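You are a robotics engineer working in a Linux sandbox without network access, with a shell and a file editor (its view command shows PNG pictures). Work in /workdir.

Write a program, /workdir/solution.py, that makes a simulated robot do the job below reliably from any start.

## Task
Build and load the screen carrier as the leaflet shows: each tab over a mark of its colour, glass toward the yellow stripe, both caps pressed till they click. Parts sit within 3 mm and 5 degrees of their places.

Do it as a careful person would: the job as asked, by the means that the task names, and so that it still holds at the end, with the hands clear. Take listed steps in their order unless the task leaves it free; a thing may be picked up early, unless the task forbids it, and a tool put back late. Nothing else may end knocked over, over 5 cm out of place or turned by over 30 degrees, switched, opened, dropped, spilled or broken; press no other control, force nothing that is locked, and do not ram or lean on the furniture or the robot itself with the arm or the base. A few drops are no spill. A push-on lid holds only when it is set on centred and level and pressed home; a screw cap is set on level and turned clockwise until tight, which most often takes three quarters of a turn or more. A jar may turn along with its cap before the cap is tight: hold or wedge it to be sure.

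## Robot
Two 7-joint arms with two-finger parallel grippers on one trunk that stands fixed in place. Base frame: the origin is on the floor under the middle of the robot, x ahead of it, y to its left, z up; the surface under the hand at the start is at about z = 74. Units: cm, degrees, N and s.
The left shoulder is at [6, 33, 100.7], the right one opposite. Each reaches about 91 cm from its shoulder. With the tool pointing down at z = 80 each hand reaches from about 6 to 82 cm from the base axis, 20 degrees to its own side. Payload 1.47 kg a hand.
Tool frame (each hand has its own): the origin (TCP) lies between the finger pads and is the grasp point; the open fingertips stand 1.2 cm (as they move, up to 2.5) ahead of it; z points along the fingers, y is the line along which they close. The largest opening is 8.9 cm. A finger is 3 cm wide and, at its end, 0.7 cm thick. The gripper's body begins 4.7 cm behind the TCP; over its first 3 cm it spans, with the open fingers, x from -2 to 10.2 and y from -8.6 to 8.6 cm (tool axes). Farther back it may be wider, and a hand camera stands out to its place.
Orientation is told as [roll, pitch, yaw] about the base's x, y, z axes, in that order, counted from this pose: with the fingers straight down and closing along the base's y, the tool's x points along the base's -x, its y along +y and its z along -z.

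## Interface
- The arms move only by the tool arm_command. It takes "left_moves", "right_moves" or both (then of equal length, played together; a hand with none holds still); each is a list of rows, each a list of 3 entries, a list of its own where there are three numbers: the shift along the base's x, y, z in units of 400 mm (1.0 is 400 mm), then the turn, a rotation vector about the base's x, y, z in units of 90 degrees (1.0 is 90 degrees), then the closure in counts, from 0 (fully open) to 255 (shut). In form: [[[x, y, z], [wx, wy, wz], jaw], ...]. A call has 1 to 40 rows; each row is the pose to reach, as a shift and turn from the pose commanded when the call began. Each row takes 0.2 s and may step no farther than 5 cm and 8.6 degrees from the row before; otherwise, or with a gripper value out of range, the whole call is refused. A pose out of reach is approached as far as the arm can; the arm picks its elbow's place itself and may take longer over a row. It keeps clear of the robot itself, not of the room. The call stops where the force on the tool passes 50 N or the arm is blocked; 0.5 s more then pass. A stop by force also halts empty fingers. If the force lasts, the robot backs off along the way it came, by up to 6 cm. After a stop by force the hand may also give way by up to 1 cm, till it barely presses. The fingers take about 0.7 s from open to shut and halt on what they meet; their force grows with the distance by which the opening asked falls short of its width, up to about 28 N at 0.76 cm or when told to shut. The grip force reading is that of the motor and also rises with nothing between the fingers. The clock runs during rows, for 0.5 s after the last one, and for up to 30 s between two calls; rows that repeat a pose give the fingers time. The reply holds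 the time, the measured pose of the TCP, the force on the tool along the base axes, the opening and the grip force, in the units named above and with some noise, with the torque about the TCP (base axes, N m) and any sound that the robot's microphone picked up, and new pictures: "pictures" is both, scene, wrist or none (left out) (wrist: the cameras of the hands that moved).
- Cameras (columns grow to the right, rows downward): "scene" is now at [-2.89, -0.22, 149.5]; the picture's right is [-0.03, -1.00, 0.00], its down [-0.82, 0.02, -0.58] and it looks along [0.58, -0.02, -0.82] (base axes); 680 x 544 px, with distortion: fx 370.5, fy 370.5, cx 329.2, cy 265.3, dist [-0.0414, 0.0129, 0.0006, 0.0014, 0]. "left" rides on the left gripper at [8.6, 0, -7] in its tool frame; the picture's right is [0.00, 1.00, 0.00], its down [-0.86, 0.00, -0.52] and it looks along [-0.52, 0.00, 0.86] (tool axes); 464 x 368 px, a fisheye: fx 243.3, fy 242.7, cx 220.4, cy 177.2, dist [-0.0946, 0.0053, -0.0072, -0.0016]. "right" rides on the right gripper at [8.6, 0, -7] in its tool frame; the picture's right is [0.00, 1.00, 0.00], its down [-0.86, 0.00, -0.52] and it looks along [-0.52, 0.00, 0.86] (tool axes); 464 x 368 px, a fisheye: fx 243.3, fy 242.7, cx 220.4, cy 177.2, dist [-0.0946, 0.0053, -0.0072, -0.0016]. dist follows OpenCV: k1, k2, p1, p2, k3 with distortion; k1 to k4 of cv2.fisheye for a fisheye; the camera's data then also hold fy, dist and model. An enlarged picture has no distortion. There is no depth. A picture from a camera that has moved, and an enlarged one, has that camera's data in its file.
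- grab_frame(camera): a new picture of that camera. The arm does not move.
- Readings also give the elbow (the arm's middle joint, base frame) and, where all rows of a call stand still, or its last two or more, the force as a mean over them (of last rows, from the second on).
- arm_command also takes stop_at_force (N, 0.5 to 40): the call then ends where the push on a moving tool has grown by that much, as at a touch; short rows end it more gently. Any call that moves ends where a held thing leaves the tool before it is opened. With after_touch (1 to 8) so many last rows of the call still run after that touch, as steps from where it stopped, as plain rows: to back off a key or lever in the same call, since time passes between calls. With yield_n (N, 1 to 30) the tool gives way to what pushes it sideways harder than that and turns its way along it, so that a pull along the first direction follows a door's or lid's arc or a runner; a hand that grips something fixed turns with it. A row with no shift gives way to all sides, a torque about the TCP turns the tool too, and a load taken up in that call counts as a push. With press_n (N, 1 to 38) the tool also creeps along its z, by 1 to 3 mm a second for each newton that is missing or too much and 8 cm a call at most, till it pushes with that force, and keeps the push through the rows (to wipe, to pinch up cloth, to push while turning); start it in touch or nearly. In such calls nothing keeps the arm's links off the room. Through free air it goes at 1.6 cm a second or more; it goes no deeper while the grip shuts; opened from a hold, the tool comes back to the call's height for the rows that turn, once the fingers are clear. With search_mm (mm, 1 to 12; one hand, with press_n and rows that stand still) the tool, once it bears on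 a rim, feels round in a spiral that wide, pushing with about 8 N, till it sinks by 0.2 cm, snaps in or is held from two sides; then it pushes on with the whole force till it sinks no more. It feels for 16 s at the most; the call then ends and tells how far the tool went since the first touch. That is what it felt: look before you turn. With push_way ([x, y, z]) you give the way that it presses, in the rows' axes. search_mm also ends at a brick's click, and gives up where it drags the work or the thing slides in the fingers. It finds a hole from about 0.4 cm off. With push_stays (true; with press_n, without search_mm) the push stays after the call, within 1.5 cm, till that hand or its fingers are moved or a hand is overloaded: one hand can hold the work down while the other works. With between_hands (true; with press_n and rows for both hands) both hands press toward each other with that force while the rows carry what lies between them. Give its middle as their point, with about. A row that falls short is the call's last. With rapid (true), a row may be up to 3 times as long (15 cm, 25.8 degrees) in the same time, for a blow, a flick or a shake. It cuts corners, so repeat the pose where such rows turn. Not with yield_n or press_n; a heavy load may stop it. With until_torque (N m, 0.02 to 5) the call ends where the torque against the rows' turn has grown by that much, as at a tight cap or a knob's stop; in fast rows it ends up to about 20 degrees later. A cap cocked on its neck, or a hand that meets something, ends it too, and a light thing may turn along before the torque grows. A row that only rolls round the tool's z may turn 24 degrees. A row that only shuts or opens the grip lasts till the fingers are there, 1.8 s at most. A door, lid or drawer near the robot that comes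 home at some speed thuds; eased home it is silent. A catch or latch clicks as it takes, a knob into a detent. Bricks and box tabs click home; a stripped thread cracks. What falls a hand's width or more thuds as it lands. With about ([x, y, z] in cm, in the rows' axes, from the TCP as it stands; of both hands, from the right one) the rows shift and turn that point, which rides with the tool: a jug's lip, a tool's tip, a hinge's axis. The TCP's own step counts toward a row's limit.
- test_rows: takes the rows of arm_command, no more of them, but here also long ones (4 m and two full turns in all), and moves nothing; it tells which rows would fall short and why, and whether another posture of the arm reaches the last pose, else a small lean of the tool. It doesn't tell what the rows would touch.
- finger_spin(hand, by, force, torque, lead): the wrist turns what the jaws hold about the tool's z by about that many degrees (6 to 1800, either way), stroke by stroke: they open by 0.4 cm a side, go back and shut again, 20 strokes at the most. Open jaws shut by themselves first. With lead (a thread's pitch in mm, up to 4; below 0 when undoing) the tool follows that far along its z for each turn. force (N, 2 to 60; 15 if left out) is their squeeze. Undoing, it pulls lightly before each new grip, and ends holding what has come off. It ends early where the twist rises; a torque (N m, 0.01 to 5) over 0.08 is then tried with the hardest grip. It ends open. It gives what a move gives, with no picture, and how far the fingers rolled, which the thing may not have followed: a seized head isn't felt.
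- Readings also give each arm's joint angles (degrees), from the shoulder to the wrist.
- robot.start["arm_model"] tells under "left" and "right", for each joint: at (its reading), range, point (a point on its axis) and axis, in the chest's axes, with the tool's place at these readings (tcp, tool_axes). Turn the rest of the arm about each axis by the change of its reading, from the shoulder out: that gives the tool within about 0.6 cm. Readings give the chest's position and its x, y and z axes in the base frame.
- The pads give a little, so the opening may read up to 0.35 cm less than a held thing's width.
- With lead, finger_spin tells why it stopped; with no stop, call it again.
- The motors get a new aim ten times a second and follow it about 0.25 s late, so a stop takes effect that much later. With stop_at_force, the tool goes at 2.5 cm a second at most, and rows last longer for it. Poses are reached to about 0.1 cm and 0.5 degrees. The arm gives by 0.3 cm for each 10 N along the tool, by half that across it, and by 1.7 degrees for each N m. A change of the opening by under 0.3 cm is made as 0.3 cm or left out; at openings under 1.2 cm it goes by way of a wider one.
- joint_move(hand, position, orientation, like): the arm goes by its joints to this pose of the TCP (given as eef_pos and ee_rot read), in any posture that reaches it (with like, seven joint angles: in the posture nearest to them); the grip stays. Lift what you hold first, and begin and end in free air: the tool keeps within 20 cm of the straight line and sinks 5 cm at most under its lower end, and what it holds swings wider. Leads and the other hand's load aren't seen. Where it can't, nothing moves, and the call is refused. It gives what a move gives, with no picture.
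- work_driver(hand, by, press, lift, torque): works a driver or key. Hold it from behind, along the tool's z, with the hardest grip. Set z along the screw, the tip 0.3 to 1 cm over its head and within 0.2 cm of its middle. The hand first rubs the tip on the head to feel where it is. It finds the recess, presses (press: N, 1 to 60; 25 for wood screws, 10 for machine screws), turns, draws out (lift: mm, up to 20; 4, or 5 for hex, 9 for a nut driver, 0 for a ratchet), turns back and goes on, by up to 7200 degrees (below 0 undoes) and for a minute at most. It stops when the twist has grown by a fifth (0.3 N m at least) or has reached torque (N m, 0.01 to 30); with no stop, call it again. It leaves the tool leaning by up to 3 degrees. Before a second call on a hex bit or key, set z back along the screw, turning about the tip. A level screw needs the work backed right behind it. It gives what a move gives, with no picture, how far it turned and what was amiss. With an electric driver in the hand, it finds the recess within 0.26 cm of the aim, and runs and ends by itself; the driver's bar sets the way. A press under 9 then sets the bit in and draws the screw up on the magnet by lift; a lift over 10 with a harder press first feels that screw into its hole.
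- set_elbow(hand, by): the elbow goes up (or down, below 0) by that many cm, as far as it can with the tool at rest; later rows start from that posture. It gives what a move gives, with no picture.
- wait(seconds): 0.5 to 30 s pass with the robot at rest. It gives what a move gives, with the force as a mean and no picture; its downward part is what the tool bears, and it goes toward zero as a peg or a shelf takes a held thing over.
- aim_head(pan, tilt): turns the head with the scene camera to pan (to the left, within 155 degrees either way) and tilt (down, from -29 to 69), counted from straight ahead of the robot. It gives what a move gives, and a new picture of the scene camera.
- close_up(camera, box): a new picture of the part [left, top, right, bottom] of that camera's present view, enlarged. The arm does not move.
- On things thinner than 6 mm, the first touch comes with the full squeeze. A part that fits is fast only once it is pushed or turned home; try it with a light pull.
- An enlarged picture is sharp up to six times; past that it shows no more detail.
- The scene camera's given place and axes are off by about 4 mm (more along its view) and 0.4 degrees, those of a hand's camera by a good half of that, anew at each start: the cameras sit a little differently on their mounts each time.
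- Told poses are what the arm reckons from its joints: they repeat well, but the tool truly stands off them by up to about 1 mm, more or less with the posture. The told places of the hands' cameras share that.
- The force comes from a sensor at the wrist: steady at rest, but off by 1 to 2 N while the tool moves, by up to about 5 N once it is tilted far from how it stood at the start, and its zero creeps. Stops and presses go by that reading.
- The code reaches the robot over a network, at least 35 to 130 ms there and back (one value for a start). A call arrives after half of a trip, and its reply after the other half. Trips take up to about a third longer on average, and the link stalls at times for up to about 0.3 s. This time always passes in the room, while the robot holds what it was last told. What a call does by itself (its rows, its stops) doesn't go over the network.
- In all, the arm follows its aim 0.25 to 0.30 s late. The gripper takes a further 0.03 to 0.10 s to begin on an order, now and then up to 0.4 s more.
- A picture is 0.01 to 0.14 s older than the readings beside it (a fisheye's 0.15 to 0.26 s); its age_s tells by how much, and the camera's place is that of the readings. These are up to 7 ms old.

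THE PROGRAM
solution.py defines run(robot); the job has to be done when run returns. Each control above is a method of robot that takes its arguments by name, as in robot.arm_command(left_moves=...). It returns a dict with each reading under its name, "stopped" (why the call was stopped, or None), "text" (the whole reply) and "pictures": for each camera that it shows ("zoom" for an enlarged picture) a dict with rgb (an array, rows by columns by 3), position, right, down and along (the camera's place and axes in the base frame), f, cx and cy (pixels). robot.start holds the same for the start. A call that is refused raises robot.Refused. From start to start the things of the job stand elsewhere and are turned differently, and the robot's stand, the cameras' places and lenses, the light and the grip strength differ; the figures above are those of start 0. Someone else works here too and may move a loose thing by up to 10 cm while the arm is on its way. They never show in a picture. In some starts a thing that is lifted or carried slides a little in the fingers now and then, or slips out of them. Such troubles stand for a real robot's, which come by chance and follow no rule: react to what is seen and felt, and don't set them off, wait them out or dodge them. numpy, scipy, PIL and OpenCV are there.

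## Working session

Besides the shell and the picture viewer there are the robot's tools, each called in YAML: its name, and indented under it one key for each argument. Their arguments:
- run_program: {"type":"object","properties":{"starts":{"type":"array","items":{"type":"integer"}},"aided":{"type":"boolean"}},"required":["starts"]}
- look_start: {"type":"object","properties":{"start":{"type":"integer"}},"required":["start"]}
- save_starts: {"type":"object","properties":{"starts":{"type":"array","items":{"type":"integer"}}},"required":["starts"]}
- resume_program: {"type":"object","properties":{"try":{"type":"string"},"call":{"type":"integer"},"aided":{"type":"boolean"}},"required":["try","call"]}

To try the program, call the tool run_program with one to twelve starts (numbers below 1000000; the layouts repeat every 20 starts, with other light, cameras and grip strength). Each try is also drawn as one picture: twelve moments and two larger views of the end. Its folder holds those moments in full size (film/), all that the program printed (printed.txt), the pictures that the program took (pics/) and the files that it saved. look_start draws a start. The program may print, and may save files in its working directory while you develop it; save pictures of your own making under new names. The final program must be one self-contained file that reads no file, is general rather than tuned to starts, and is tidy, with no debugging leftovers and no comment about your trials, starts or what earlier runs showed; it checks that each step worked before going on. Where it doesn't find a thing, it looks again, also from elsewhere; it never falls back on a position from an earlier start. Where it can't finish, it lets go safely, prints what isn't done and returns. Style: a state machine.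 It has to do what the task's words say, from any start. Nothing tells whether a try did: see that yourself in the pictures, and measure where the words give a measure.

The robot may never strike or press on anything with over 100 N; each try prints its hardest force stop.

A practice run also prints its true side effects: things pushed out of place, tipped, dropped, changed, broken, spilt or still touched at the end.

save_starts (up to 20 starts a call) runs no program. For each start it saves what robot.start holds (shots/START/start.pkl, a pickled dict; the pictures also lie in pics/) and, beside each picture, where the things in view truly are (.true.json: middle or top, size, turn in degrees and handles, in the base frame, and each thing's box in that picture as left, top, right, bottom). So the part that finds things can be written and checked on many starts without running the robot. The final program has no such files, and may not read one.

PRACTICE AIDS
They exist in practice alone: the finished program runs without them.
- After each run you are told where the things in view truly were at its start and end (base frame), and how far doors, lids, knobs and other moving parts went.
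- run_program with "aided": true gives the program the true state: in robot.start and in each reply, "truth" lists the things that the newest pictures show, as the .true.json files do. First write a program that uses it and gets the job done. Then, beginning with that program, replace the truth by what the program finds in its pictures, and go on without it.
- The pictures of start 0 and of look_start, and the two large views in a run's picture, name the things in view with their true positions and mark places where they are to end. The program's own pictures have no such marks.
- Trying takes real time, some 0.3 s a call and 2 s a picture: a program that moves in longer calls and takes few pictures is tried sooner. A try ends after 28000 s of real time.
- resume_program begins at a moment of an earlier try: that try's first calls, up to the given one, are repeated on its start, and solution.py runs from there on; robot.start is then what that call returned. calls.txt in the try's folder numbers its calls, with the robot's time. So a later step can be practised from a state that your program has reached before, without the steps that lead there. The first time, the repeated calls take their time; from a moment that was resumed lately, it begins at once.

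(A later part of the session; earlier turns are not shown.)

View /workdir/runs/052_start1016/film.png

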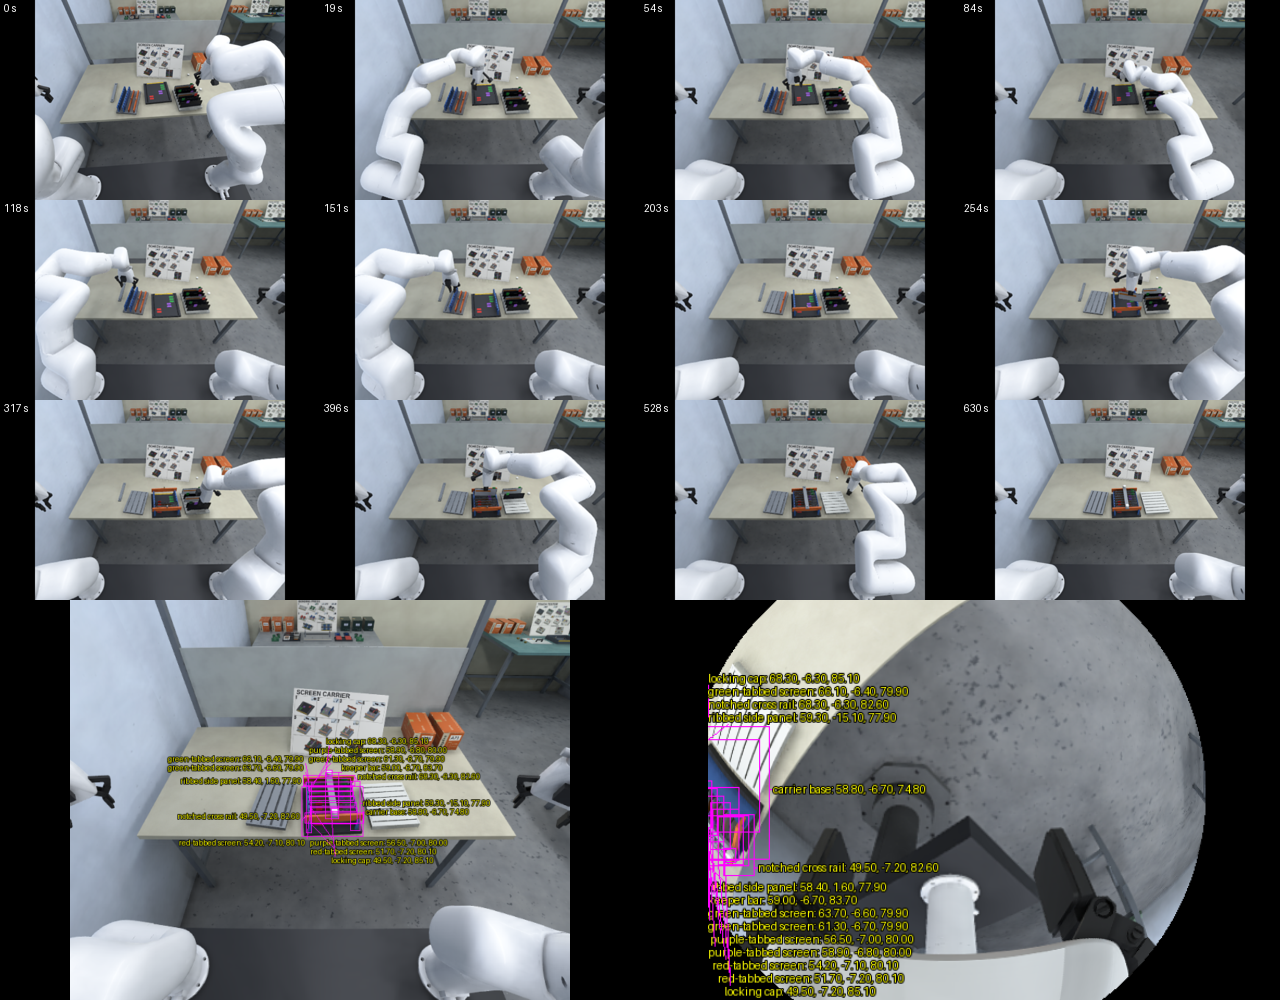

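```bash
cd /workdir && cat dev/lg.sh; awk '/step 7$/{p=1} /step 8$/{p=0} p' runs/052_start1011/log.txt | cut -c1-210 | head -90
```

```text
#!/bin/bash
# lg.sh RUN FROMREGEX LINES [excluderegex]: the log from there on
awk -v s="$2" '$0~s{on=1} on' /workdir/runs/$1/log.txt | sed 's/ M \[[^]]*\]//; s/-0\.00/0/g; s/0\.00/0/g; s/J\[[^]]*\]//; s/{.stop_at_force.: \([0-9.]*\)}/saf\1/; s/(\(left\|right\) hand)//; s/force changed.*/STOP/; s/ t[0-9]* / /; s/  */ /g' | grep -v "aim_head\|held truth\|search\|set_elbow\| o 8.88 *$\|${4:-zzzz}" | cut -c1-140 | head -$3
choose purple screen step 7
      plan right 0.1 [-0.3 0.0 0.8 0.0 0.0 0.0] [-0.3 0.0 0.8 0.0 0.0 0.0]
find_screen purple screen step 7
    #169 t342 r n25 [60.88 -32.30 89.19] [0.0 -0.1 -93.7] F [0.1 0.0 -0.3] M [-0.02 0.04 0.03] o 1.48 J[-14 20 17 105 -7 56 -81]    
      search pic170 group 0.1s 0.74[66.9 -30.0 -93.2]
      fit49 pic170 group sup 0.73 of 142 moved [-0.06 -0.08 0.00 0.00 0.00 0.00] at [66.82 -29.90 74.00 -93.25] 
      fit50 pic170 purple screen sup 0.86 of 22 moved [0.01 -0.00 0.00 0.00 0.00 0.00] at [66.82 -29.90 82.00 -93.25] 
grasp purple screen step 7
    #171 t344 r n2 [60.88 -32.30 89.19] [0.0 0.0 -93.7] F [0.0 0.0 -0.3] M [-0.02 0.03 0.04] o 1.48     
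    #172 t346 r n8 [66.86 -29.62 85.52] [-0.1 0.0 -93.2] F [0.2 -0.2 0.0] M [0.01 0.06 0.04] o 1.48     
    #173 t348 r n6 [66.85 -29.60 82.80] [-0.1 0.0 -93.2] F [0.4 -0.1 -0.1] M [0.01 0.09 0.02] o 1.48   {'stop_at_force': 6.0}  
    #174 t349 r n2 [66.96 -29.62 82.87] [0.3 0.0 -93.2] F [2.8 -0.3 -0.2] M [0.00 -0.11 0.02] o 0.27     
    #175 t351 r n3 [66.78 -29.63 84.75] [-0.2 0.0 -93.2] F [0.0 -0.2 -0.8] M [0.01 0.05 0.03] o 0.27     
align purple screen step 7
    #176 t357 r n28 [60.85 -5.49 92.66] [-0.1 0.1 105.7] F [0.2 -0.2 -0.8] M [0.01 0.06 0.03] o 0.27 J[28 30 -2 83 1 67 100]    
    #177 t359 r n6 [60.90 -5.50 90.15] [-0.1 0.1 105.7] F [0.1 0.0 -0.4] M [-0.03 0.06 0.03] o 0.27   {'stop_at_force': 4.5}  
      load moved [0.00 0.00 0.00 0.00 0.00 0.00] 
      fit51 pic178 group sup 0.92 of 380 moved [-0.03 -0.01 0.00 -0.16 0.00 0.00] at [60.79 -5.22 74.00 15.38] 
insert purple screen step 7
    #179 t360 r n2 [60.80 -5.20 90.59] [-0.2 3.6 105.4] F [0.1 0.0 -0.6] M [-0.02 0.05 0.03] o 0.27     
    #180 t365 r n38 [60.84 -5.28 88.65] [-0.1 1.5 105.3] F [0.1 -1.4 2.3] M [-0.23 0.02 -0.04] o 0.27 J[29 32 -3 86 -0 62 102]  {'stop_at_force': 4.5} row 22 (right hand): force changed by as much as was asked;
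    #181 t366 r n4 [60.88 -5.32 90.51] [-0.1 0.7 105.4] F [0.3 -0.1 -0.7] M [0.00 0.08 0.03] o 0.27     
!! AGAIN the purple screen does not go in
      short STUCK
align purple screen step 7
    #182 t367 r n3 [60.90 -5.56 92.60] [-0.3 -0.3 104.9] F [0.1 -0.2 -0.4] M [0.01 0.05 0.04] o 0.27     
    #183 t369 r n6 [60.87 -5.58 90.11] [-0.3 -0.3 104.9] F [0.1 0.0 -0.5] M [-0.01 0.03 0.04] o 0.27   {'stop_at_force': 4.5}  
      load moved [0.00 0.00 0.00 0.00 0.00 0.00] 
      fit52 pic184 group sup 0.78 of 349 moved [-0.00 0.15 0.00 0.09 0.00 0.00] at [60.75 -5.07 74.00 15.47] 
insert purple screen step 7
    #185 t370 r n2 [60.83 -5.17 90.51] [0.1 3.1 105.0] F [0.1 0.0 -0.6] M [-0.01 0.05 0.03] o 0.27     
    #186 t371 r n1 [60.73 -5.04 90.50] [0.2 3.6 105.5] F [0.1 -0.1 -0.7] M [0.00 0.05 0.02] o 0.27     
    #187 t373 r n38 [60.71 -4.94 88.93] [0.2 3.6 105.5] F [0.2 -0.3 -0.6] M [0.03 0.06 0.03] o 0.27 J[31 33 -3 84 -2 64 103]  {'stop_at_force': 4.5} row 8 (right hand): force changed by as much as was asked; th
    #188 t374 r n3 [60.79 -4.96 90.65] [0.2 3.6 105.5] F [0.1 0.0 -0.6] M [-0.02 0.05 0.03] o 0.27     
!! AGAIN the purple screen does not go in
      short STUCK
align purple screen step 7
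    #189 t376 r n3 [60.79 -5.33 92.74] [0.2 -0.1 105.5] F [0.1 0.0 -0.7] M [-0.03 0.04 0.03] o 0.27     
    #190 t377 r n6 [60.83 -5.30 90.16] [0.2 -0.1 105.5] F [0.1 -0.2 -0.5] M [0.01 0.05 0.02] o 0.27   {'stop_at_force': 4.5}  
      load moved [0.00 0.00 0.00 0.00 0.00 0.00] 
      fit53 pic191 group sup 0.84 of 378 moved [-0.02 -0.01 0.00 0.04 0.00 0.00] at [60.73 -5.09 74.00 15.51] 
insert purple screen step 7
    #192 t378 r n2 [60.79 -5.30 90.63] [0.1 3.3 105.4] F [-0.1 -0.2 -0.6] M [0.00 0.03 0.04] o 0.27     
    #193 t382 r n38 [60.74 -5.09 88.87] [0.0 3.1 104.9] F [0.0 -2.5 0.9] M [-0.09 0.04 0.08] o 0.27 J[31 33 -4 85 -1 63 104]  {'stop_at_force': 4.5} row 12 (right hand): force changed by as much as was asked; t
    #194 t383 r n3 [60.70 -4.89 90.49] [0.4 2.5 105.4] F [0.1 -0.1 -0.7] M [0.00 0.05 0.02] o 0.27     
!! AGAIN the purple screen does not go in
      short STUCK
inspect purple screen step 7
    #195 t385 r n9 [60.97 -9.75 105.84] [0.2 -1.4 89.9] F [0.2 0.0 -0.7] M [-0.02 0.06 0.03] o 0.27     
    #196 aim_head {'pan': 0.0, 'tilt': 48.0} 
    #198 t392 r n22 [60.96 -9.73 105.84] [0.2 -1.3 -105.9] F [0.0 -0.1 -0.6] M [0.01 0.03 0.03] o 0.27 J[12 27 17 66 -9 88 -46]    
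    #199 t393 r n5 [60.94 -9.76 105.84] [0.2 -1.3 -90.1] F [0.1 -0.1 -0.5] M [0.00 0.04 0.03] o 0.27     
    #200 aim_head {'pan': 0.0, 'tilt': 48.0} 
      hand1 0.76/102 moved [-0.0 -0.0 0.1 -0.1 0.1 -0.7]
      hand2 0.67/246 moved [0.1 0.1 0.2 0.2 0.3 0.7]
      in hand [-0.3 -0.0 0.7 -0.0 -0.2 0.0] truth None None -> align
align purple screen step 7
    #202 t402 r n25 [60.76 -5.22 92.32] [0.1 -1.4 105.6] F [0.1 -0.1 -0.5] M [0.00 0.05 0.03] o 0.27 J[30 30 -4 83 4 67 99]    
    #203 t403 r n6 [60.79 -5.22 89.85] [0.2 -1.4 105.1] F [0.1 -0.1 -0.3] M [-0.02 0.06 0.03] o 0.27   {'stop_at_force': 4.5}  
      load moved [0.00 0.00 0.00 -0.00 0.00 0.00] 
      fit54 pic204 group sup 0.82 of 384 moved [0.03 -0.04 0.00 -0.02 0.00 0.00] at [60.77 -5.12 74.00 15.49] 
insert purple screen step 7
    #205 t404 r n2 [60.68 -5.00 90.23] [0.1 2.0 105.1] F [0.2 -0.1 -0.5] M [-0.02 0.08 0.02] o 0.27     
    #206 t405 r n1 [60.67 -5.17 90.46] [0.3 3.0 105.6] F [0.2 0.1 -0.6] M [-0.03 0.06 0.02] o 0.27     
    #207 t414 r n38 [60.77 -5.43 83.79] [0.1 -0.1 105.7] F [0.0 -0.3 0.4] M [-0.06 0.06 0.02] o 0.27 J[30 35 -4 90 3 55 99]  {'stop_at_force': 4.5} row 38 (right hand): force changed by as much as was asked; th
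      short ok
release purple screen step 7
    #208 t415 r n2 [60.74 -5.43 83.77] [0.1 -0.1 105.7] F [0.1 -0.3 -0.2] M [0.02 0.06 0.04] o 1.0     
    #209 t416 r n3 [60.71 -5.45 86.48] [0.1 -0.1 105.6] F [0.0 -0.2 -0.3] M [0.01 0.05 0.02] o 1.0     
check purple screen step 7
    #210 t418 r n7 [54.16 -4.19 89.47] [0.1 -0.1 105.7] F [0.3 -0.2 -0.1] M [0.00 0.08 0.04] o 1.0     
      fit55 pic211 group sup 0.90 of 244 moved [0.00 -0.07 0.00 0.04 0.00 0.00] at [60.79 -5.19 74.00 15.53] 
      fit56 pic211 purple screen sup 0.64 of 22 moved [-0.07 -0.05 0.25 0.02 -0.14 0.00] at [60.86 -5.24 83.25 105.55] 
secure purple screen step 7
STATE 8 call 211
```

```bash
cd /workdir && cat src/g_job.py
```

```text
# ---------------------------------------------------------------- the job

VIEW_HEIGHT = TABLE + 15.2
OVER_A_HEAP = TABLE + 20.0
SAG = 2.5       # by so much a part may hang lower in the fingers than it was taken
STATIONS = [(0, 0, 90), (-10, 0, 90), (0, 10, 180), (0, -10, 180), (-10, 0, 270), (0, 0, 270)]
NUDGES = [(0.0, 0.0, 0.0), (0.0, 0.0, 0.0), (-0.2, 0.0, 0.0), (0.0, 0.1, 0.0), (0.0, -0.1, 0.0),
          (0.0, 0.0, 0.5), (0.0, 0.0, -0.5), (0.2, 0.1, -0.5), (-0.2, -0.1, 0.5), (0.2, -0.1, -0.5), (-0.2, 0.1, 0.5),
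          (0.0, 0.2, 0.0), (0.0, -0.2, 0.0), (0.4, 0.0, 0.0), (-0.4, 0.0, 0.0)]    # along, across, yaw


class Job:
    """The state machine. Each state is a method that returns the state to go on with."""

    def __init__(self, robot):
        self.link = Link(robot)
        self.arms = {hand: Arm(self.link, hand) for hand in SHOULDERS}
        self.bench = Bench()
        self.scene_correction = np.eye(4)
        self.arm = self.part = self.seat = self.plan = self.lean = self.way = self.push = None
        self.span = 0.0
        self.slide = self.drag = np.zeros(3)
        self.failures, self.tried = Counter(), []
        self.random = np.random.default_rng(0)

    def run(self):
        state = self.find_base
        while state:
            try:
                state = state()
            except Dropped:
                state = self.recover
            except (Trouble, self.link.robot.Refused) as trouble:
                state = self.give_up(trouble)

    def again(self, state, reason, limit=4):
        """Goes back to a state, unless the same thing has gone wrong too often in this step."""
        self.failures[reason] += 1
        if self.failures[reason] > limit:
            raise Trouble(reason)
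        return state

    def use(self, hand, clear=CLEAR_HEIGHT):
        self.arms[other(hand)].park(clear)
        self.arm = self.arms[hand]

    @property
    def load(self):
        return self.arm and self.arm.load

    @property
    def meeting(self):
        """How far ahead a part is held up in the air: within easy reach, yet over the table."""
        return np.clip(self.bench.ahead, 48.0, 61.0)

    def check_hold(self):
        if self.arm.opening < self.span - 0.2 - 0.04 * self.span:
            raise Dropped

    # ------------------------------------------------------------ looking over the table

    def head_view(self, points, pieces=1):
        """A picture from the head, enlarged to these points."""
        view = Picture(self.link.call("aim_head", pan=0.0, tilt=48.0)["pictures"]["scene"])
        pixels = view.project(points)
        (left, top), (right, bottom) = np.clip([pixels.min(0), pixels.max(0)], 0, view.rgb.shape[1::-1])
        cuts = np.linspace(left + 4, right - 4, pieces + 1)
        boxes = [[int(start - 4), int(top), int(end + 4), int(bottom)] for start, end in zip(cuts, cuts[1:])]
        picture = stitched([self.link.call("close_up", camera="scene", box=each)["pictures"]["zoom"] for each in boxes])
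        picture.pose = picture.pose @ self.scene_correction
        return picture

    def overview(self, clear=CLEAR_HEIGHT):
        """The whole table, with both arms out of the way."""
        for arm in self.arms.values():
            arm.park(clear)
        return self.head_view([(30, 62, TABLE), (30, -62, TABLE), (105, 0, TABLE + 6)], 3)

    def views(self):
        """Pictures of the table: from the head, then from each hand at several places."""
        yield self.overview()
        if not self.load:
            for hand, shoulder in SHOULDERS.items():
                self.use(hand)
                for x, y in ((70, 0.9), (62, 1.5), (45, 1.2), (45, 0.3), (66, 0.2)):
                    place = np.array([x, y * shoulder[1], TABLE + 24])
                    tool = frame(*place, bearing(place - shoulder) + 180, 20.0) @ DOWN
                    self.arm.travel(within_reach(hand, tool), opening=FULL_OPENING)
                    yield self.arm.look()

    def look_round(self, place, first, scale):
        """Pictures of a place on the table from four sides."""
        place = np.array([*place[:2], TABLE + 3.0])
        self.use(min(SHOULDERS, key=lambda hand: norm(SHOULDERS[hand] - place)), OVER_A_HEAP)
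        arm, pictures = self.arm, []
        for side in range(first, 360, 90):
            eye = place + scale * (15.0 * direction(bearing(place - SHOULDERS[arm.hand]) + side) + (0.0, 0.0, 26.0))
            arm.travel(plan_view(arm.hand, eye, place, arm.pose, self.bench.obstacles()), FULL_OPENING, OVER_A_HEAP)
            pictures.append(arm.look())
        return pictures

    def find_base(self):
        for picture in self.views():
            if self.bench.find_base(picture, frame(*TABLE_MIDDLE), (30, 45), range(0, 360, 3)):
                return self.calibrate if not self.bench.built and not self.load else self.align
        raise Trouble("the base is not to be seen")

    def calibrate(self):
        """Each hand sees the base from several sides, which tells how the cameras sit on their mounts."""
        bench = self.bench
        for hand, shoulder in SHOULDERS.items():
            self.use(hand)
            middle, sights = frame(*bench.base[:2, 3], VIEW_HEIGHT, bearing(bench.base[:3, 3] - shoulder)), []
            for out, aside, roll in STATIONS:
                tool = middle @ frame(out, aside, 0.0, roll) @ frame(x=3.0) @ DOWN
                self.arm.travel(within_reach(hand, tool, 63.0), opening=FULL_OPENING)
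                sights.append(look_for(self.arm.look(), BASE.patches, BASE.edges, bench.base, 3.0, range(-4, 5),
                                       (0.5, 0.5, 0.3, 2.0, 0.5, 0.5)))
            solution = all(sights) and hand_eye([each.matches[0] for each in sights], levelled(sights[-1].pose, TABLE))
            if not solution:
                return self.again(self.find_base, "the hands do not see the base where it should be")
            bench.base, correction = solution
            self.arm.camera_correction = self.arm.camera_correction @ correction
        return self.arrange

    def arrange(self):
        """Lines the head's camera up with the hands, and decides whether the base must come nearer."""
        bench, picture = self.bench, self.overview()
        seen = look_for(picture, BASE.patches, BASE.edges, bench.base, 3.5, range(-3, 4), FROM_AFAR, 0.3)
        if not seen:
            return self.again(self.find_base, "the head does not see the base where it should be")
        correction = inverse(picture.pose) @ bench.base @ inverse(seen.pose) @ picture.pose
        self.scene_correction, picture.pose = self.scene_correction @ correction, picture.pose @ correction
        bench.take_stock(picture)
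        self.drag = plan_drag(bench.holder, bench.screens()) if bench.screens() else np.zeros(3)
        parts = [Part(part.kind, shifted(part.pose, self.drag * part.kind.is_screen)) for part in bench.loose]
        self.slide = plan_slide(picture, bench.base, parts, bench.todo)
        return self.slide_base if self.slide.any() else self.choose

    def slide_base(self):
        """Hooks the base's far edge with both fingers and draws it nearer."""
        bench = self.bench
        hand, hooks = plan_hook(bench.base, self.slide, bench.obstacles()[1:])
        self.use(hand)
        arm, goal = self.arm, shifted(bench.base, self.slide)
        arm.travel(within_reach(hand, raised(hooks[0], 3.0)), opening=HOOK_OPENING)
        if not arm.feel(hooks[0], force=5.0):
            slack = -1.3 * unit(self.slide)
            arm.feel(*(pose for hook in hooks[1:] for pose in (hook, shifted(hook, slack))), force=20.0)
        arm.move(shifted(arm.pose, (0.8, 0.0, 0.3)), within_reach(hand, shifted(arm.pose, (0.8, 0.0, 3.0))))
        arm.travel(self.view_from(frame(*goal[:3, 3], heading(arm.aim @ DOWN)) @ DOWN), opening=FULL_OPENING)
        if not bench.find_base(arm.look(), goal, 12.0, range(-20, 21, 2)):
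            return self.again(self.find_base, "the base is lost from sight")
        if distance(bench.base, goal) > 2.0:
            return self.again(self.arrange, "the base does not come nearer")
        return self.choose

    def survey(self):
        """Looks for the parts that the next step needs. One that is nowhere to be seen may have fallen over."""
        bench, kind = self.bench, self.seat.kind
        for picture in self.views():
            bench.take_stock(picture)
            if bench.missing(kind) <= 0:
                return self.choose
        self.part = next((part for part in bench.vacant if part.kind is kind), Part(kind, frame(*TABLE_MIDDLE)))
        bench.loose.append(self.part)
        bench.vacant.clear()
        return self.again(self.recover, f"a {kind.name} is not to be seen")

    # ------------------------------------------------------------ taking a part

    def choose(self):
        """Picks the part, the hand and the grip for the leaflet's next step."""
        bench = self.bench
        if not bench.todo:
            return self.finish
        self.seat, kind = bench.todo[0], bench.todo[0].kind
        if self.drag.any():
            self.part, self.plan = plan_drag_grip(bench.screens())
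        elif bench.missing(kind) > 0:
            return self.survey
        else:
            parts = [part for part in bench.loose if part.kind is kind]
            seats = [Part(kind, bench.base @ step.pose) for step in bench.todo if step.kind is kind]
            things = bench.fixtures() + bench.loose if kind in (BAR, CAP) else ()
            self.part, _, self.plan = plan_kind(parts, seats, things, bench.standing_screens())[0]
        if self.plan.cost >= IMPOSSIBLE:
            return self.recover
        self.use(self.plan.hand)
        return self.find_screen if self.part.kind.is_screen else self.find_part

    def afresh(self, reason):
        """Goes for a part again. If that has not helped twice, it may no longer stand as it should."""
        if self.failures[reason] >= 2 and not self.drag.any():
            return self.again(self.recover, reason, 6)
        if self.part.kind.is_screen:
            self.bench.find_holder(self.overview())
        return self.again(self.choose, reason, 6)

    def view_from(self, tool):
        return within_reach(self.arm.hand, raised(tool, max(0.0, VIEW_HEIGHT - tool[2, 3])))

    def beside(self, tool):
        """A screen is seen from beside its plane, where its tab shows its face."""
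        aside = tool[:3, 1] * np.sign(tool[:3, 1] @ (SHOULDERS[self.arm.hand] - tool[:3, 3]))
        return shifted(tool, 6 * aside - 3 * tool[:3, 0])

    def find_part(self):
        self.arm.travel(self.view_from(self.part.pose @ self.plan.grip), opening=FULL_OPENING)
        self.lean, before, reason = np.zeros(3), self.part.pose, f"the {self.part.kind.name} is not where it was seen"
        if not self.bench.follow_part(self.arm.look(), self.part):
            self.bench.forget(self.part)
            return self.again(self.survey, reason, 6)
        moved = mismatch(self.part.kind, before, self.part.pose) > 1.8
        return self.again(self.choose, reason, 6) if moved else self.grasp

    def find_screen(self):
        view = self.view_from(self.beside(self.part.pose @ self.plan.grip))
        self.arm.travel(view, opening=self.part.kind.openings[0])
        self.lean = self.bench.follow_screen(self.arm.look(), self.part)
        return self.afresh(f"the {self.part.kind.name} is not where it was seen") if self.lean is None else self.grasp

    def grasp(self):
        arm, kind = self.arm, self.part.kind
        tool = self.part.pose @ self.plan.grip
        above = within_reach(arm.hand, raised(shifted(tool, self.lean), self.plan.depth + 1.0))
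        arm.grip(kind.openings[0])
        arm.travel(above)
        arm.settle(above)
        blocked = arm.feel(shifted(tool, self.lean), force=6.0)
        if blocked and kind.is_screen:      # narrower and over the slot, the fingers pass a leaning neighbour
            arm.grip(0.8, by=(0.0, 0.0, 0.1) - self.lean)
            blocked, self.lean = arm.feel(tool, force=6.0), np.zeros(3)
        if not blocked:
            arm.grip(0.0, by=-self.lean)
        if blocked or not arm.pinches(kind.size[1]):
            arm.grip(kind.openings[0])
            arm.move(above)
            return self.afresh(f"the fingers miss the {kind.name}")
        if self.drag.any():
            return self.drag_holder
        x, _, z, _, pitch, _ = unframe(inverse(arm.pose) @ tool)
        arm.load, self.span = Part(kind, frame(x, 0.0, z, pitch=pitch) @ inverse(self.plan.seat_grip)), kind.size[1]
        arm.move(within_reach(arm.hand, raised(arm.aim, 2.0)), pace=0.7, rest=0)
        return self.align

    def drag_holder(self):
        """Draws the holder nearer by its nearest screen, so that the farthest comes within reach."""
        arm, start = self.arm, self.arm.pose
        arm.feel(shifted(arm.aim, self.drag), force=14.0, pace=0.4)
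        moved = (arm.pose - start)[:3, 3] * (1, 1, 0)
        arm.grip(self.part.kind.openings[0], by=(arm.pose - arm.aim)[:3, 3])
        arm.move(raised(arm.aim, 5.0), pace=1.0, rest=0)
        self.bench.place_holder(shifted(self.bench.holder, moved))
        self.drag = np.zeros(3)
        return self.choose

    # ------------------------------------------------------------ setting it in

    def align(self):
        """Holds the part over its seat, and sees both in one picture."""
        arm, bench, kind = self.arm, self.bench, self.seat.kind
        height = kind.entry + HOVER + {CAP: 2.0, RAIL: 5.0 * bench.panels_lean}.get(kind, 0.0)
        view = raised(bench.base @ self.seat.pose @ inverse(arm.load.pose), height)
        if kind is BAR:
            view = shifted(view, 3.5 * view[:3, 1])
        arm.travel(within_reach(arm.hand, raised(view, SAG)))
        self.check_hold()
        if arm.move(within_reach(arm.hand, view), pace=0.5, stop_at_force=4.5):
            return self.again(self.inspect, f"the {kind.name} slides in the fingers")
        picture = arm.look()
        before, arm.load.pose = arm.load.pose, see_load(picture, kind, arm.pose, arm.load.pose)
        if mismatch(kind, before, arm.load.pose) > 1.0:
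            return self.again(self.inspect, f"the {kind.name} slides in the fingers")
        picture = picture.behind(boxes_of([arm.load], arm.pose))
        if not bench.follow_base(picture, bench.base):
            return self.again(self.find_base, "the carrier is not where it was seen")
        self.way = bench.way_in(picture, self.seat)
        return self.insert

    def insert(self):
        arm, kind, target = self.arm, self.seat.kind, self.way[-1]
        reason = f"the {kind.name} does not go in"
        along, across, yaw = NUDGES[self.failures[reason] % len(NUDGES)]
        nudge = target @ frame(along, across, 0.0, yaw) @ inverse(target)
        above, *way, home = [nudge @ pose @ inverse(arm.load.pose) for pose in self.way]
        arm.move(above, pace=1.5)
        arm.settle(above)
        arm.feel(*way, raised(home, -0.3), force=4.5 if kind.is_screen else 10.0, pace=0.35)
        short = (arm.pose - home)[2, 3]
        if kind is CAP and 0.4 < short < 1.5:
            arm.move(arm.aim, press_n=10.0, search_mm=4.0, push_way=[0.0, 0.0, -1.0])
        if kind.is_screen and 1.0 < short < 4.0:    # it is in both slots, and only rubs
            arm.feel(raised(arm.aim, -short), force=9.0)
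        if (arm.pose - home)[2, 3] < 0.2 + 0.3 * kind.entry:
            return self.release
        arm.move(raised(arm.aim, (above - arm.aim)[2, 3]), pace=1.0)
        doubtful = self.failures[reason] % 4 == 2 and kind is not CAP
        return self.again(self.inspect if doubtful else self.align, reason, 2 * len(NUDGES))

    def release(self):
        arm, kind, u = self.arm, self.seat.kind, self.seat.pose[0, 3]
        beside_rail = kind.is_screen and abs(u) > SLOTS[-2] + 1.0
        away = -0.2 * np.sign(u) * beside_rail * self.bench.base[:3, 0]
        self.part.pose, arm.load = self.way[-1], None
        arm.grip(kind.openings[1], by=(arm.pose - arm.aim)[:3, 3] + away)
        arm.move(within_reach(arm.hand, raised(arm.aim, kind.depth + 1.0)), pace=1.0, rest=0)
        return self.check

    def check(self):
        """Sees from above that the part sits in its place."""
        arm, bench, kind = self.arm, self.bench, self.seat.kind
        view = raised(arm.aim, 3.0)
        if kind.is_screen or kind is RAIL:
            arm.travel(self.view_from(self.beside(view)))
        else:
            arm.travel(self.view_from(view), FULL_OPENING)
        return self.secure if bench.sits(arm.look(), self.seat) else self.recover

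    def secure(self):
        """A cap is pushed down its pin with the shut fingertips till it clicks."""
        if self.seat.kind is not CAP or "snap" in self.link.sounds:
            return self.tick_off
        hand, tool = plan_press(self.part.pose, self.arm.hand, self.arm.pose)
        self.use(hand)
        arm = self.arm
        arm.travel(raised(tool, 1.0), opening=0.0)
        arm.feel(raised(tool, -0.6), force=6.0)
        for _ in range(9):
            deeper = shifted(arm.aim, (*(tool - arm.pose)[:2, 3], -0.5))
            if "snap" in self.link.sounds or arm.force[2] > 42.0 or arm.move(deeper, pace=0.3, rest=0):
                break
        arm.move(raised(tool, 1.0), pace=0.7, rest=0)
        return self.check if "snap" in self.link.sounds else self.again(self.check, "the cap does not click", 3)

    def tick_off(self):
        self.bench.fill(self.seat, self.part)
        self.failures, self.tried, self.link.sounds = Counter(), [], []
        return self.choose

    # ------------------------------------------------------------ getting a part back

    def recover(self):
        """Looks from all sides for a part that has left the fingers or does not sit as it should."""
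        bench, part, kind = self.bench, self.part, self.part.kind
        expected = [part.pose, bench.base @ self.seat.pose]
        if self.load:
            expected.insert(0, self.arm.pose @ self.load.pose)
            self.arm.load = None
        pictures, searched, place, things = [], [], expected[0], bench.surroundings(part)
        scale, on_the_spot = (0.55, int(distance(place, expected[-1]) < 3.0)) if kind is CAP else (1.0, 2)
        for attempt in range(6):
            if attempt >= on_the_spot:
                place = spot(self.overview(OVER_A_HEAP), kind, expected, things, searched[-3:], self.random)
            searched.append(place)
            pictures = pictures[-4:] + self.look_round(place[:3, 3], 45 - 45 * (attempt % 2), scale)
            sight = locate(pictures, kind, [place, *expected], things, self.random, 24.0 * scale ** 2)
            if not sight or sight.support < SURE or merit_of(sight) < 0.8:
                continue
            if bench.is_seated(laid_flat(kind, sight.pose), self.seat):
                part.pose = sight.pose
                return self.secure
            if merit_of(sight) > 1.5 and (kind is not CAP or sight.support > 0.68):
                part.pose = laid_flat(kind, sight.pose)
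                if kind is CAP and stands_free(part, things):
                    part.pose = levelled(part.pose, TABLE + kind.rest)
                    return self.again(self.choose, "the cap cannot be put on")
                return self.again(self.salvage, f"the {kind.name} cannot be taken up again", 10)
        raise Trouble(f"the {kind.name} is lost from sight")

    def salvage(self):
        """Takes the part up as it lies, and draws it clear."""
        part, kind, things = self.part, self.part.kind, self.bench.surroundings(self.part)
        goal = self.bench.goal(self.seat)
        hand, grip = plan_salvage(goal, part.pose, boxes_of(things), self.tried)
        worth = grip.costs + 2.5 * len(self.tried) - 5.0
        self.push = kind is not CAP and plan_push(goal, part, things, self.tried, worth)
        if self.push:
            return self.push_free
        if grip.costs >= IMPOSSIBLE:
            raise Trouble(f"the {kind.name} lies out of reach")
        tool, self.span = part.pose @ grip.tools, grip.spans
        self.tried.append(tool)
        arm = self.approach(hand, tool @ frame(z=-5.0), grip.openings)
        if self.take(arm, tool, grip):
            arm.load = Part(kind, pinched(kind, inverse(arm.pose) @ part.pose, self.span))
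            if any(self.draw_out(ways_out(arm, self.span, things)[choice]) for choice in (0, 3, 6, 9)):
                self.tried = []
                return self.stand_cap if kind is CAP else self.inspect
            part.pose, arm.load = arm.pose @ arm.load.pose, None
        arm.grip(grip.openings)
        arm.feel(arm.aim @ frame(z=-5.0), force=9.0)
        return self.recover

    def approach(self, hand, tool, opening):
        """Brings a hand to a pose near the fallen part, which may stand higher than all else."""
        clear = max(CLEAR_HEIGHT, corners_of(boxes_of([self.part]))[:, 2].max() + 2.0)
        self.use(hand, clear)
        self.arm.travel(tool, opening, clear)
        return self.arm

    def draw_out(self, shifts):
        """Tells whether the load came all the way without catching on something."""
        for shift in shifts:
            if self.arm.feel(shifted(self.arm.aim, shift), force=7.0):
                self.arm.move(shifted(self.arm.aim, -0.5 * unit(shift)))
                return False
        return True

    def push_free(self):
        """The fingers push the part along its length, out of the place that hems it in."""
        push, self.tried = self.push, [self.push.tool]
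        on_table = corners_of(boxes_of([self.part]))[:, 2].max() < TABLE + BASE_SIZE[2]
        arm = self.approach(push.hand, raised(push.tool, 4.0), push.opening)
        arm.settle(arm.aim)
        if arm.feel(raised(push.tool, -1.0 if on_table else -0.4), force=3.5, pace=0.3) and not on_table:
            arm.move(raised(arm.aim, 0.1), rest=0)
        start = arm.pose
        if (start - push.tool)[2, 3] < 1.0:
            arm.feel(shifted(arm.aim, push.shift + unit(push.shift)), force=7.0 if on_table else 2.0, pace=0.3)
            self.part.pose = shifted(self.part.pose, (arm.pose - start)[:3, 3])
        arm.feel(shifted(arm.aim, -0.6 * unit(push.shift)), raised(arm.aim, 3.0), force=9.0)
        self.bench.find_base(self.overview(OVER_A_HEAP), self.bench.base, 6.0, range(-15, 16, 3))
        return self.recover

    def stand_cap(self):
        """A cap is set down on the table, as upright as the grip allows, to be taken afresh."""
        self.set_down(righting(inverse(self.load.pose)[None])[0][0])
        return self.recover

    @staticmethod
    def take(arm, tool, grip):
        """Feels its way in along the fingers and shuts them. Tells whether they hold the part."""
        arm.settle(arm.aim)
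        growth = fingertip(grip.spans) - fingertip(grip.openings)
        touched = arm.feel(tool @ frame(z=1.5 * growth), force=3.5, pace=0.4)
        short = (tool - arm.pose)[:3, 3] @ tool[:3, 2]
        if short > 0.7:
            return False
        arm.grip(0.0, by=-tool[:3, 2] * growth * (0.7 if touched else 1.0))
        return arm.pinches(grip.spans, 0.9)

    def inspect(self):
        """Shows the part to the head from both sides, to see how it sits between the fingers."""
        arm, kind, views = self.arm, self.part.kind, []
        tools = [frame(self.meeting, 0.3 * SHOULDERS[arm.hand][1], MEETING_HEIGHT, yaw) @ DOWN for yaw in (-90, 90)]
        for tool in sorted(tools, key=lambda tool: abs(posture(arm.hand, tool)[2] - arm.roll)):
            arm.travel(arm.lifted(tool, CLEAR_HEIGHT))
            self.check_hold()
            room = [(pose, low - 3.0, high + 3.0) for pose, low, high in boxes_of([arm.load], arm.pose)]
            picture = self.head_view(corners_of(room))
            views.append(clues_in_hand(picture, arm.pose, self.span, self.bench.surroundings(self.part)))
        if not arm.pinches(self.span):
            arm.load.pose = see_wedged(views, arm.load, self.random)
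            return self.hand_over
        flips = list(zip(*(see_in_hand(view, arm.load) for view in views)))
        sights = max(flips, key=lambda flip: sum(map(merit_of, flip)) + (flip is flips[0]))
        least = max(0.4, 0.75 * max(sight.support for sight in sights))
        seen = [sight.pose for sight in sights if sight.support > least] or [arm.load.pose]
        held = pinched(kind, halfway(seen[0], seen[-1]), self.span)
        holds = np.array([held @ frame(yaw=turn) for turn in kind.turns])
        goal = self.bench.goal(self.seat)
        costs = goal.directly(arm.hand, inverse(holds))
        arm.load.pose = holds[costs.argmin()]
        return self.align if costs.min() < goal.least_cost + HANDOVER else self.hand_over

    def hand_over(self):
        """The other hand takes the part by a better grip."""
        giver, taker, kind = self.arm, self.arms[other(self.arm.hand)], self.part.kind
        grip, pose = plan_handover(self.bench.goal(self.seat), giver.hand, giver.load, self.span, self.meeting)
        if grip.costs >= IMPOSSIBLE:
            raise Trouble(f"the {kind.name} cannot be turned the right way")
        giver.travel(pose @ inverse(giver.load.pose))
        tool = giver.pose @ giver.load.pose @ grip.tools
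        taker.travel(tool @ frame(z=-12.0), grip.openings)
        self.check_hold()
        if self.take(taker, tool, grip):
            taker.load = Part(kind, pinched(kind, inverse(taker.pose) @ giver.pose @ giver.load.pose, grip.spans))
            giver.load, self.arm, free, opening, self.span = None, taker, giver, self.span + 2.0, grip.spans
        else:
            free, opening = taker, grip.openings
        free.grip(opening)
        free.move(free.aim @ frame(z=-12.0), pace=1.5)
        free.park()
        return self.again(self.inspect, f"the hands cannot pass the {kind.name} on", 8)

    # ------------------------------------------------------------ the end

    def set_down(self, attitude):
        """Lays the load on a free spot of the table, with the tool in this attitude."""
        arm = self.arm
        tool = plan_set_down(arm, attitude, self.bench.surroundings(self.part)[1:], self.bench.ahead)
        arm.travel(raised(tool, SAG + 0.5))
        arm.feel(raised(tool, -1.0), force=3.0, pace=0.12)
        self.part.pose, arm.load = arm.pose @ arm.load.pose, None
        arm.grip(self.span + 2.0)
        arm.move(arm.aim @ frame(z=-5.0), pace=1.0)

    def give_up(self, trouble):
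        """Lets go safely and tells what is left to do."""
        print(f"Stopped because {trouble}. Not done:", ", ".join(step.kind.name for step in self.bench.todo))
        with suppress(Trouble, Dropped, self.link.robot.Refused):
            if self.load:
                self.set_down(DOWN)
        for arm in self.arms.values():
            with suppress(Trouble, Dropped, self.link.robot.Refused):
                arm.park(OVER_A_HEAP)

    def finish(self):
        for arm in self.arms.values():
            arm.park()
        print("The carrier is built and loaded.")


def run(robot):
    Job(robot).run()
```

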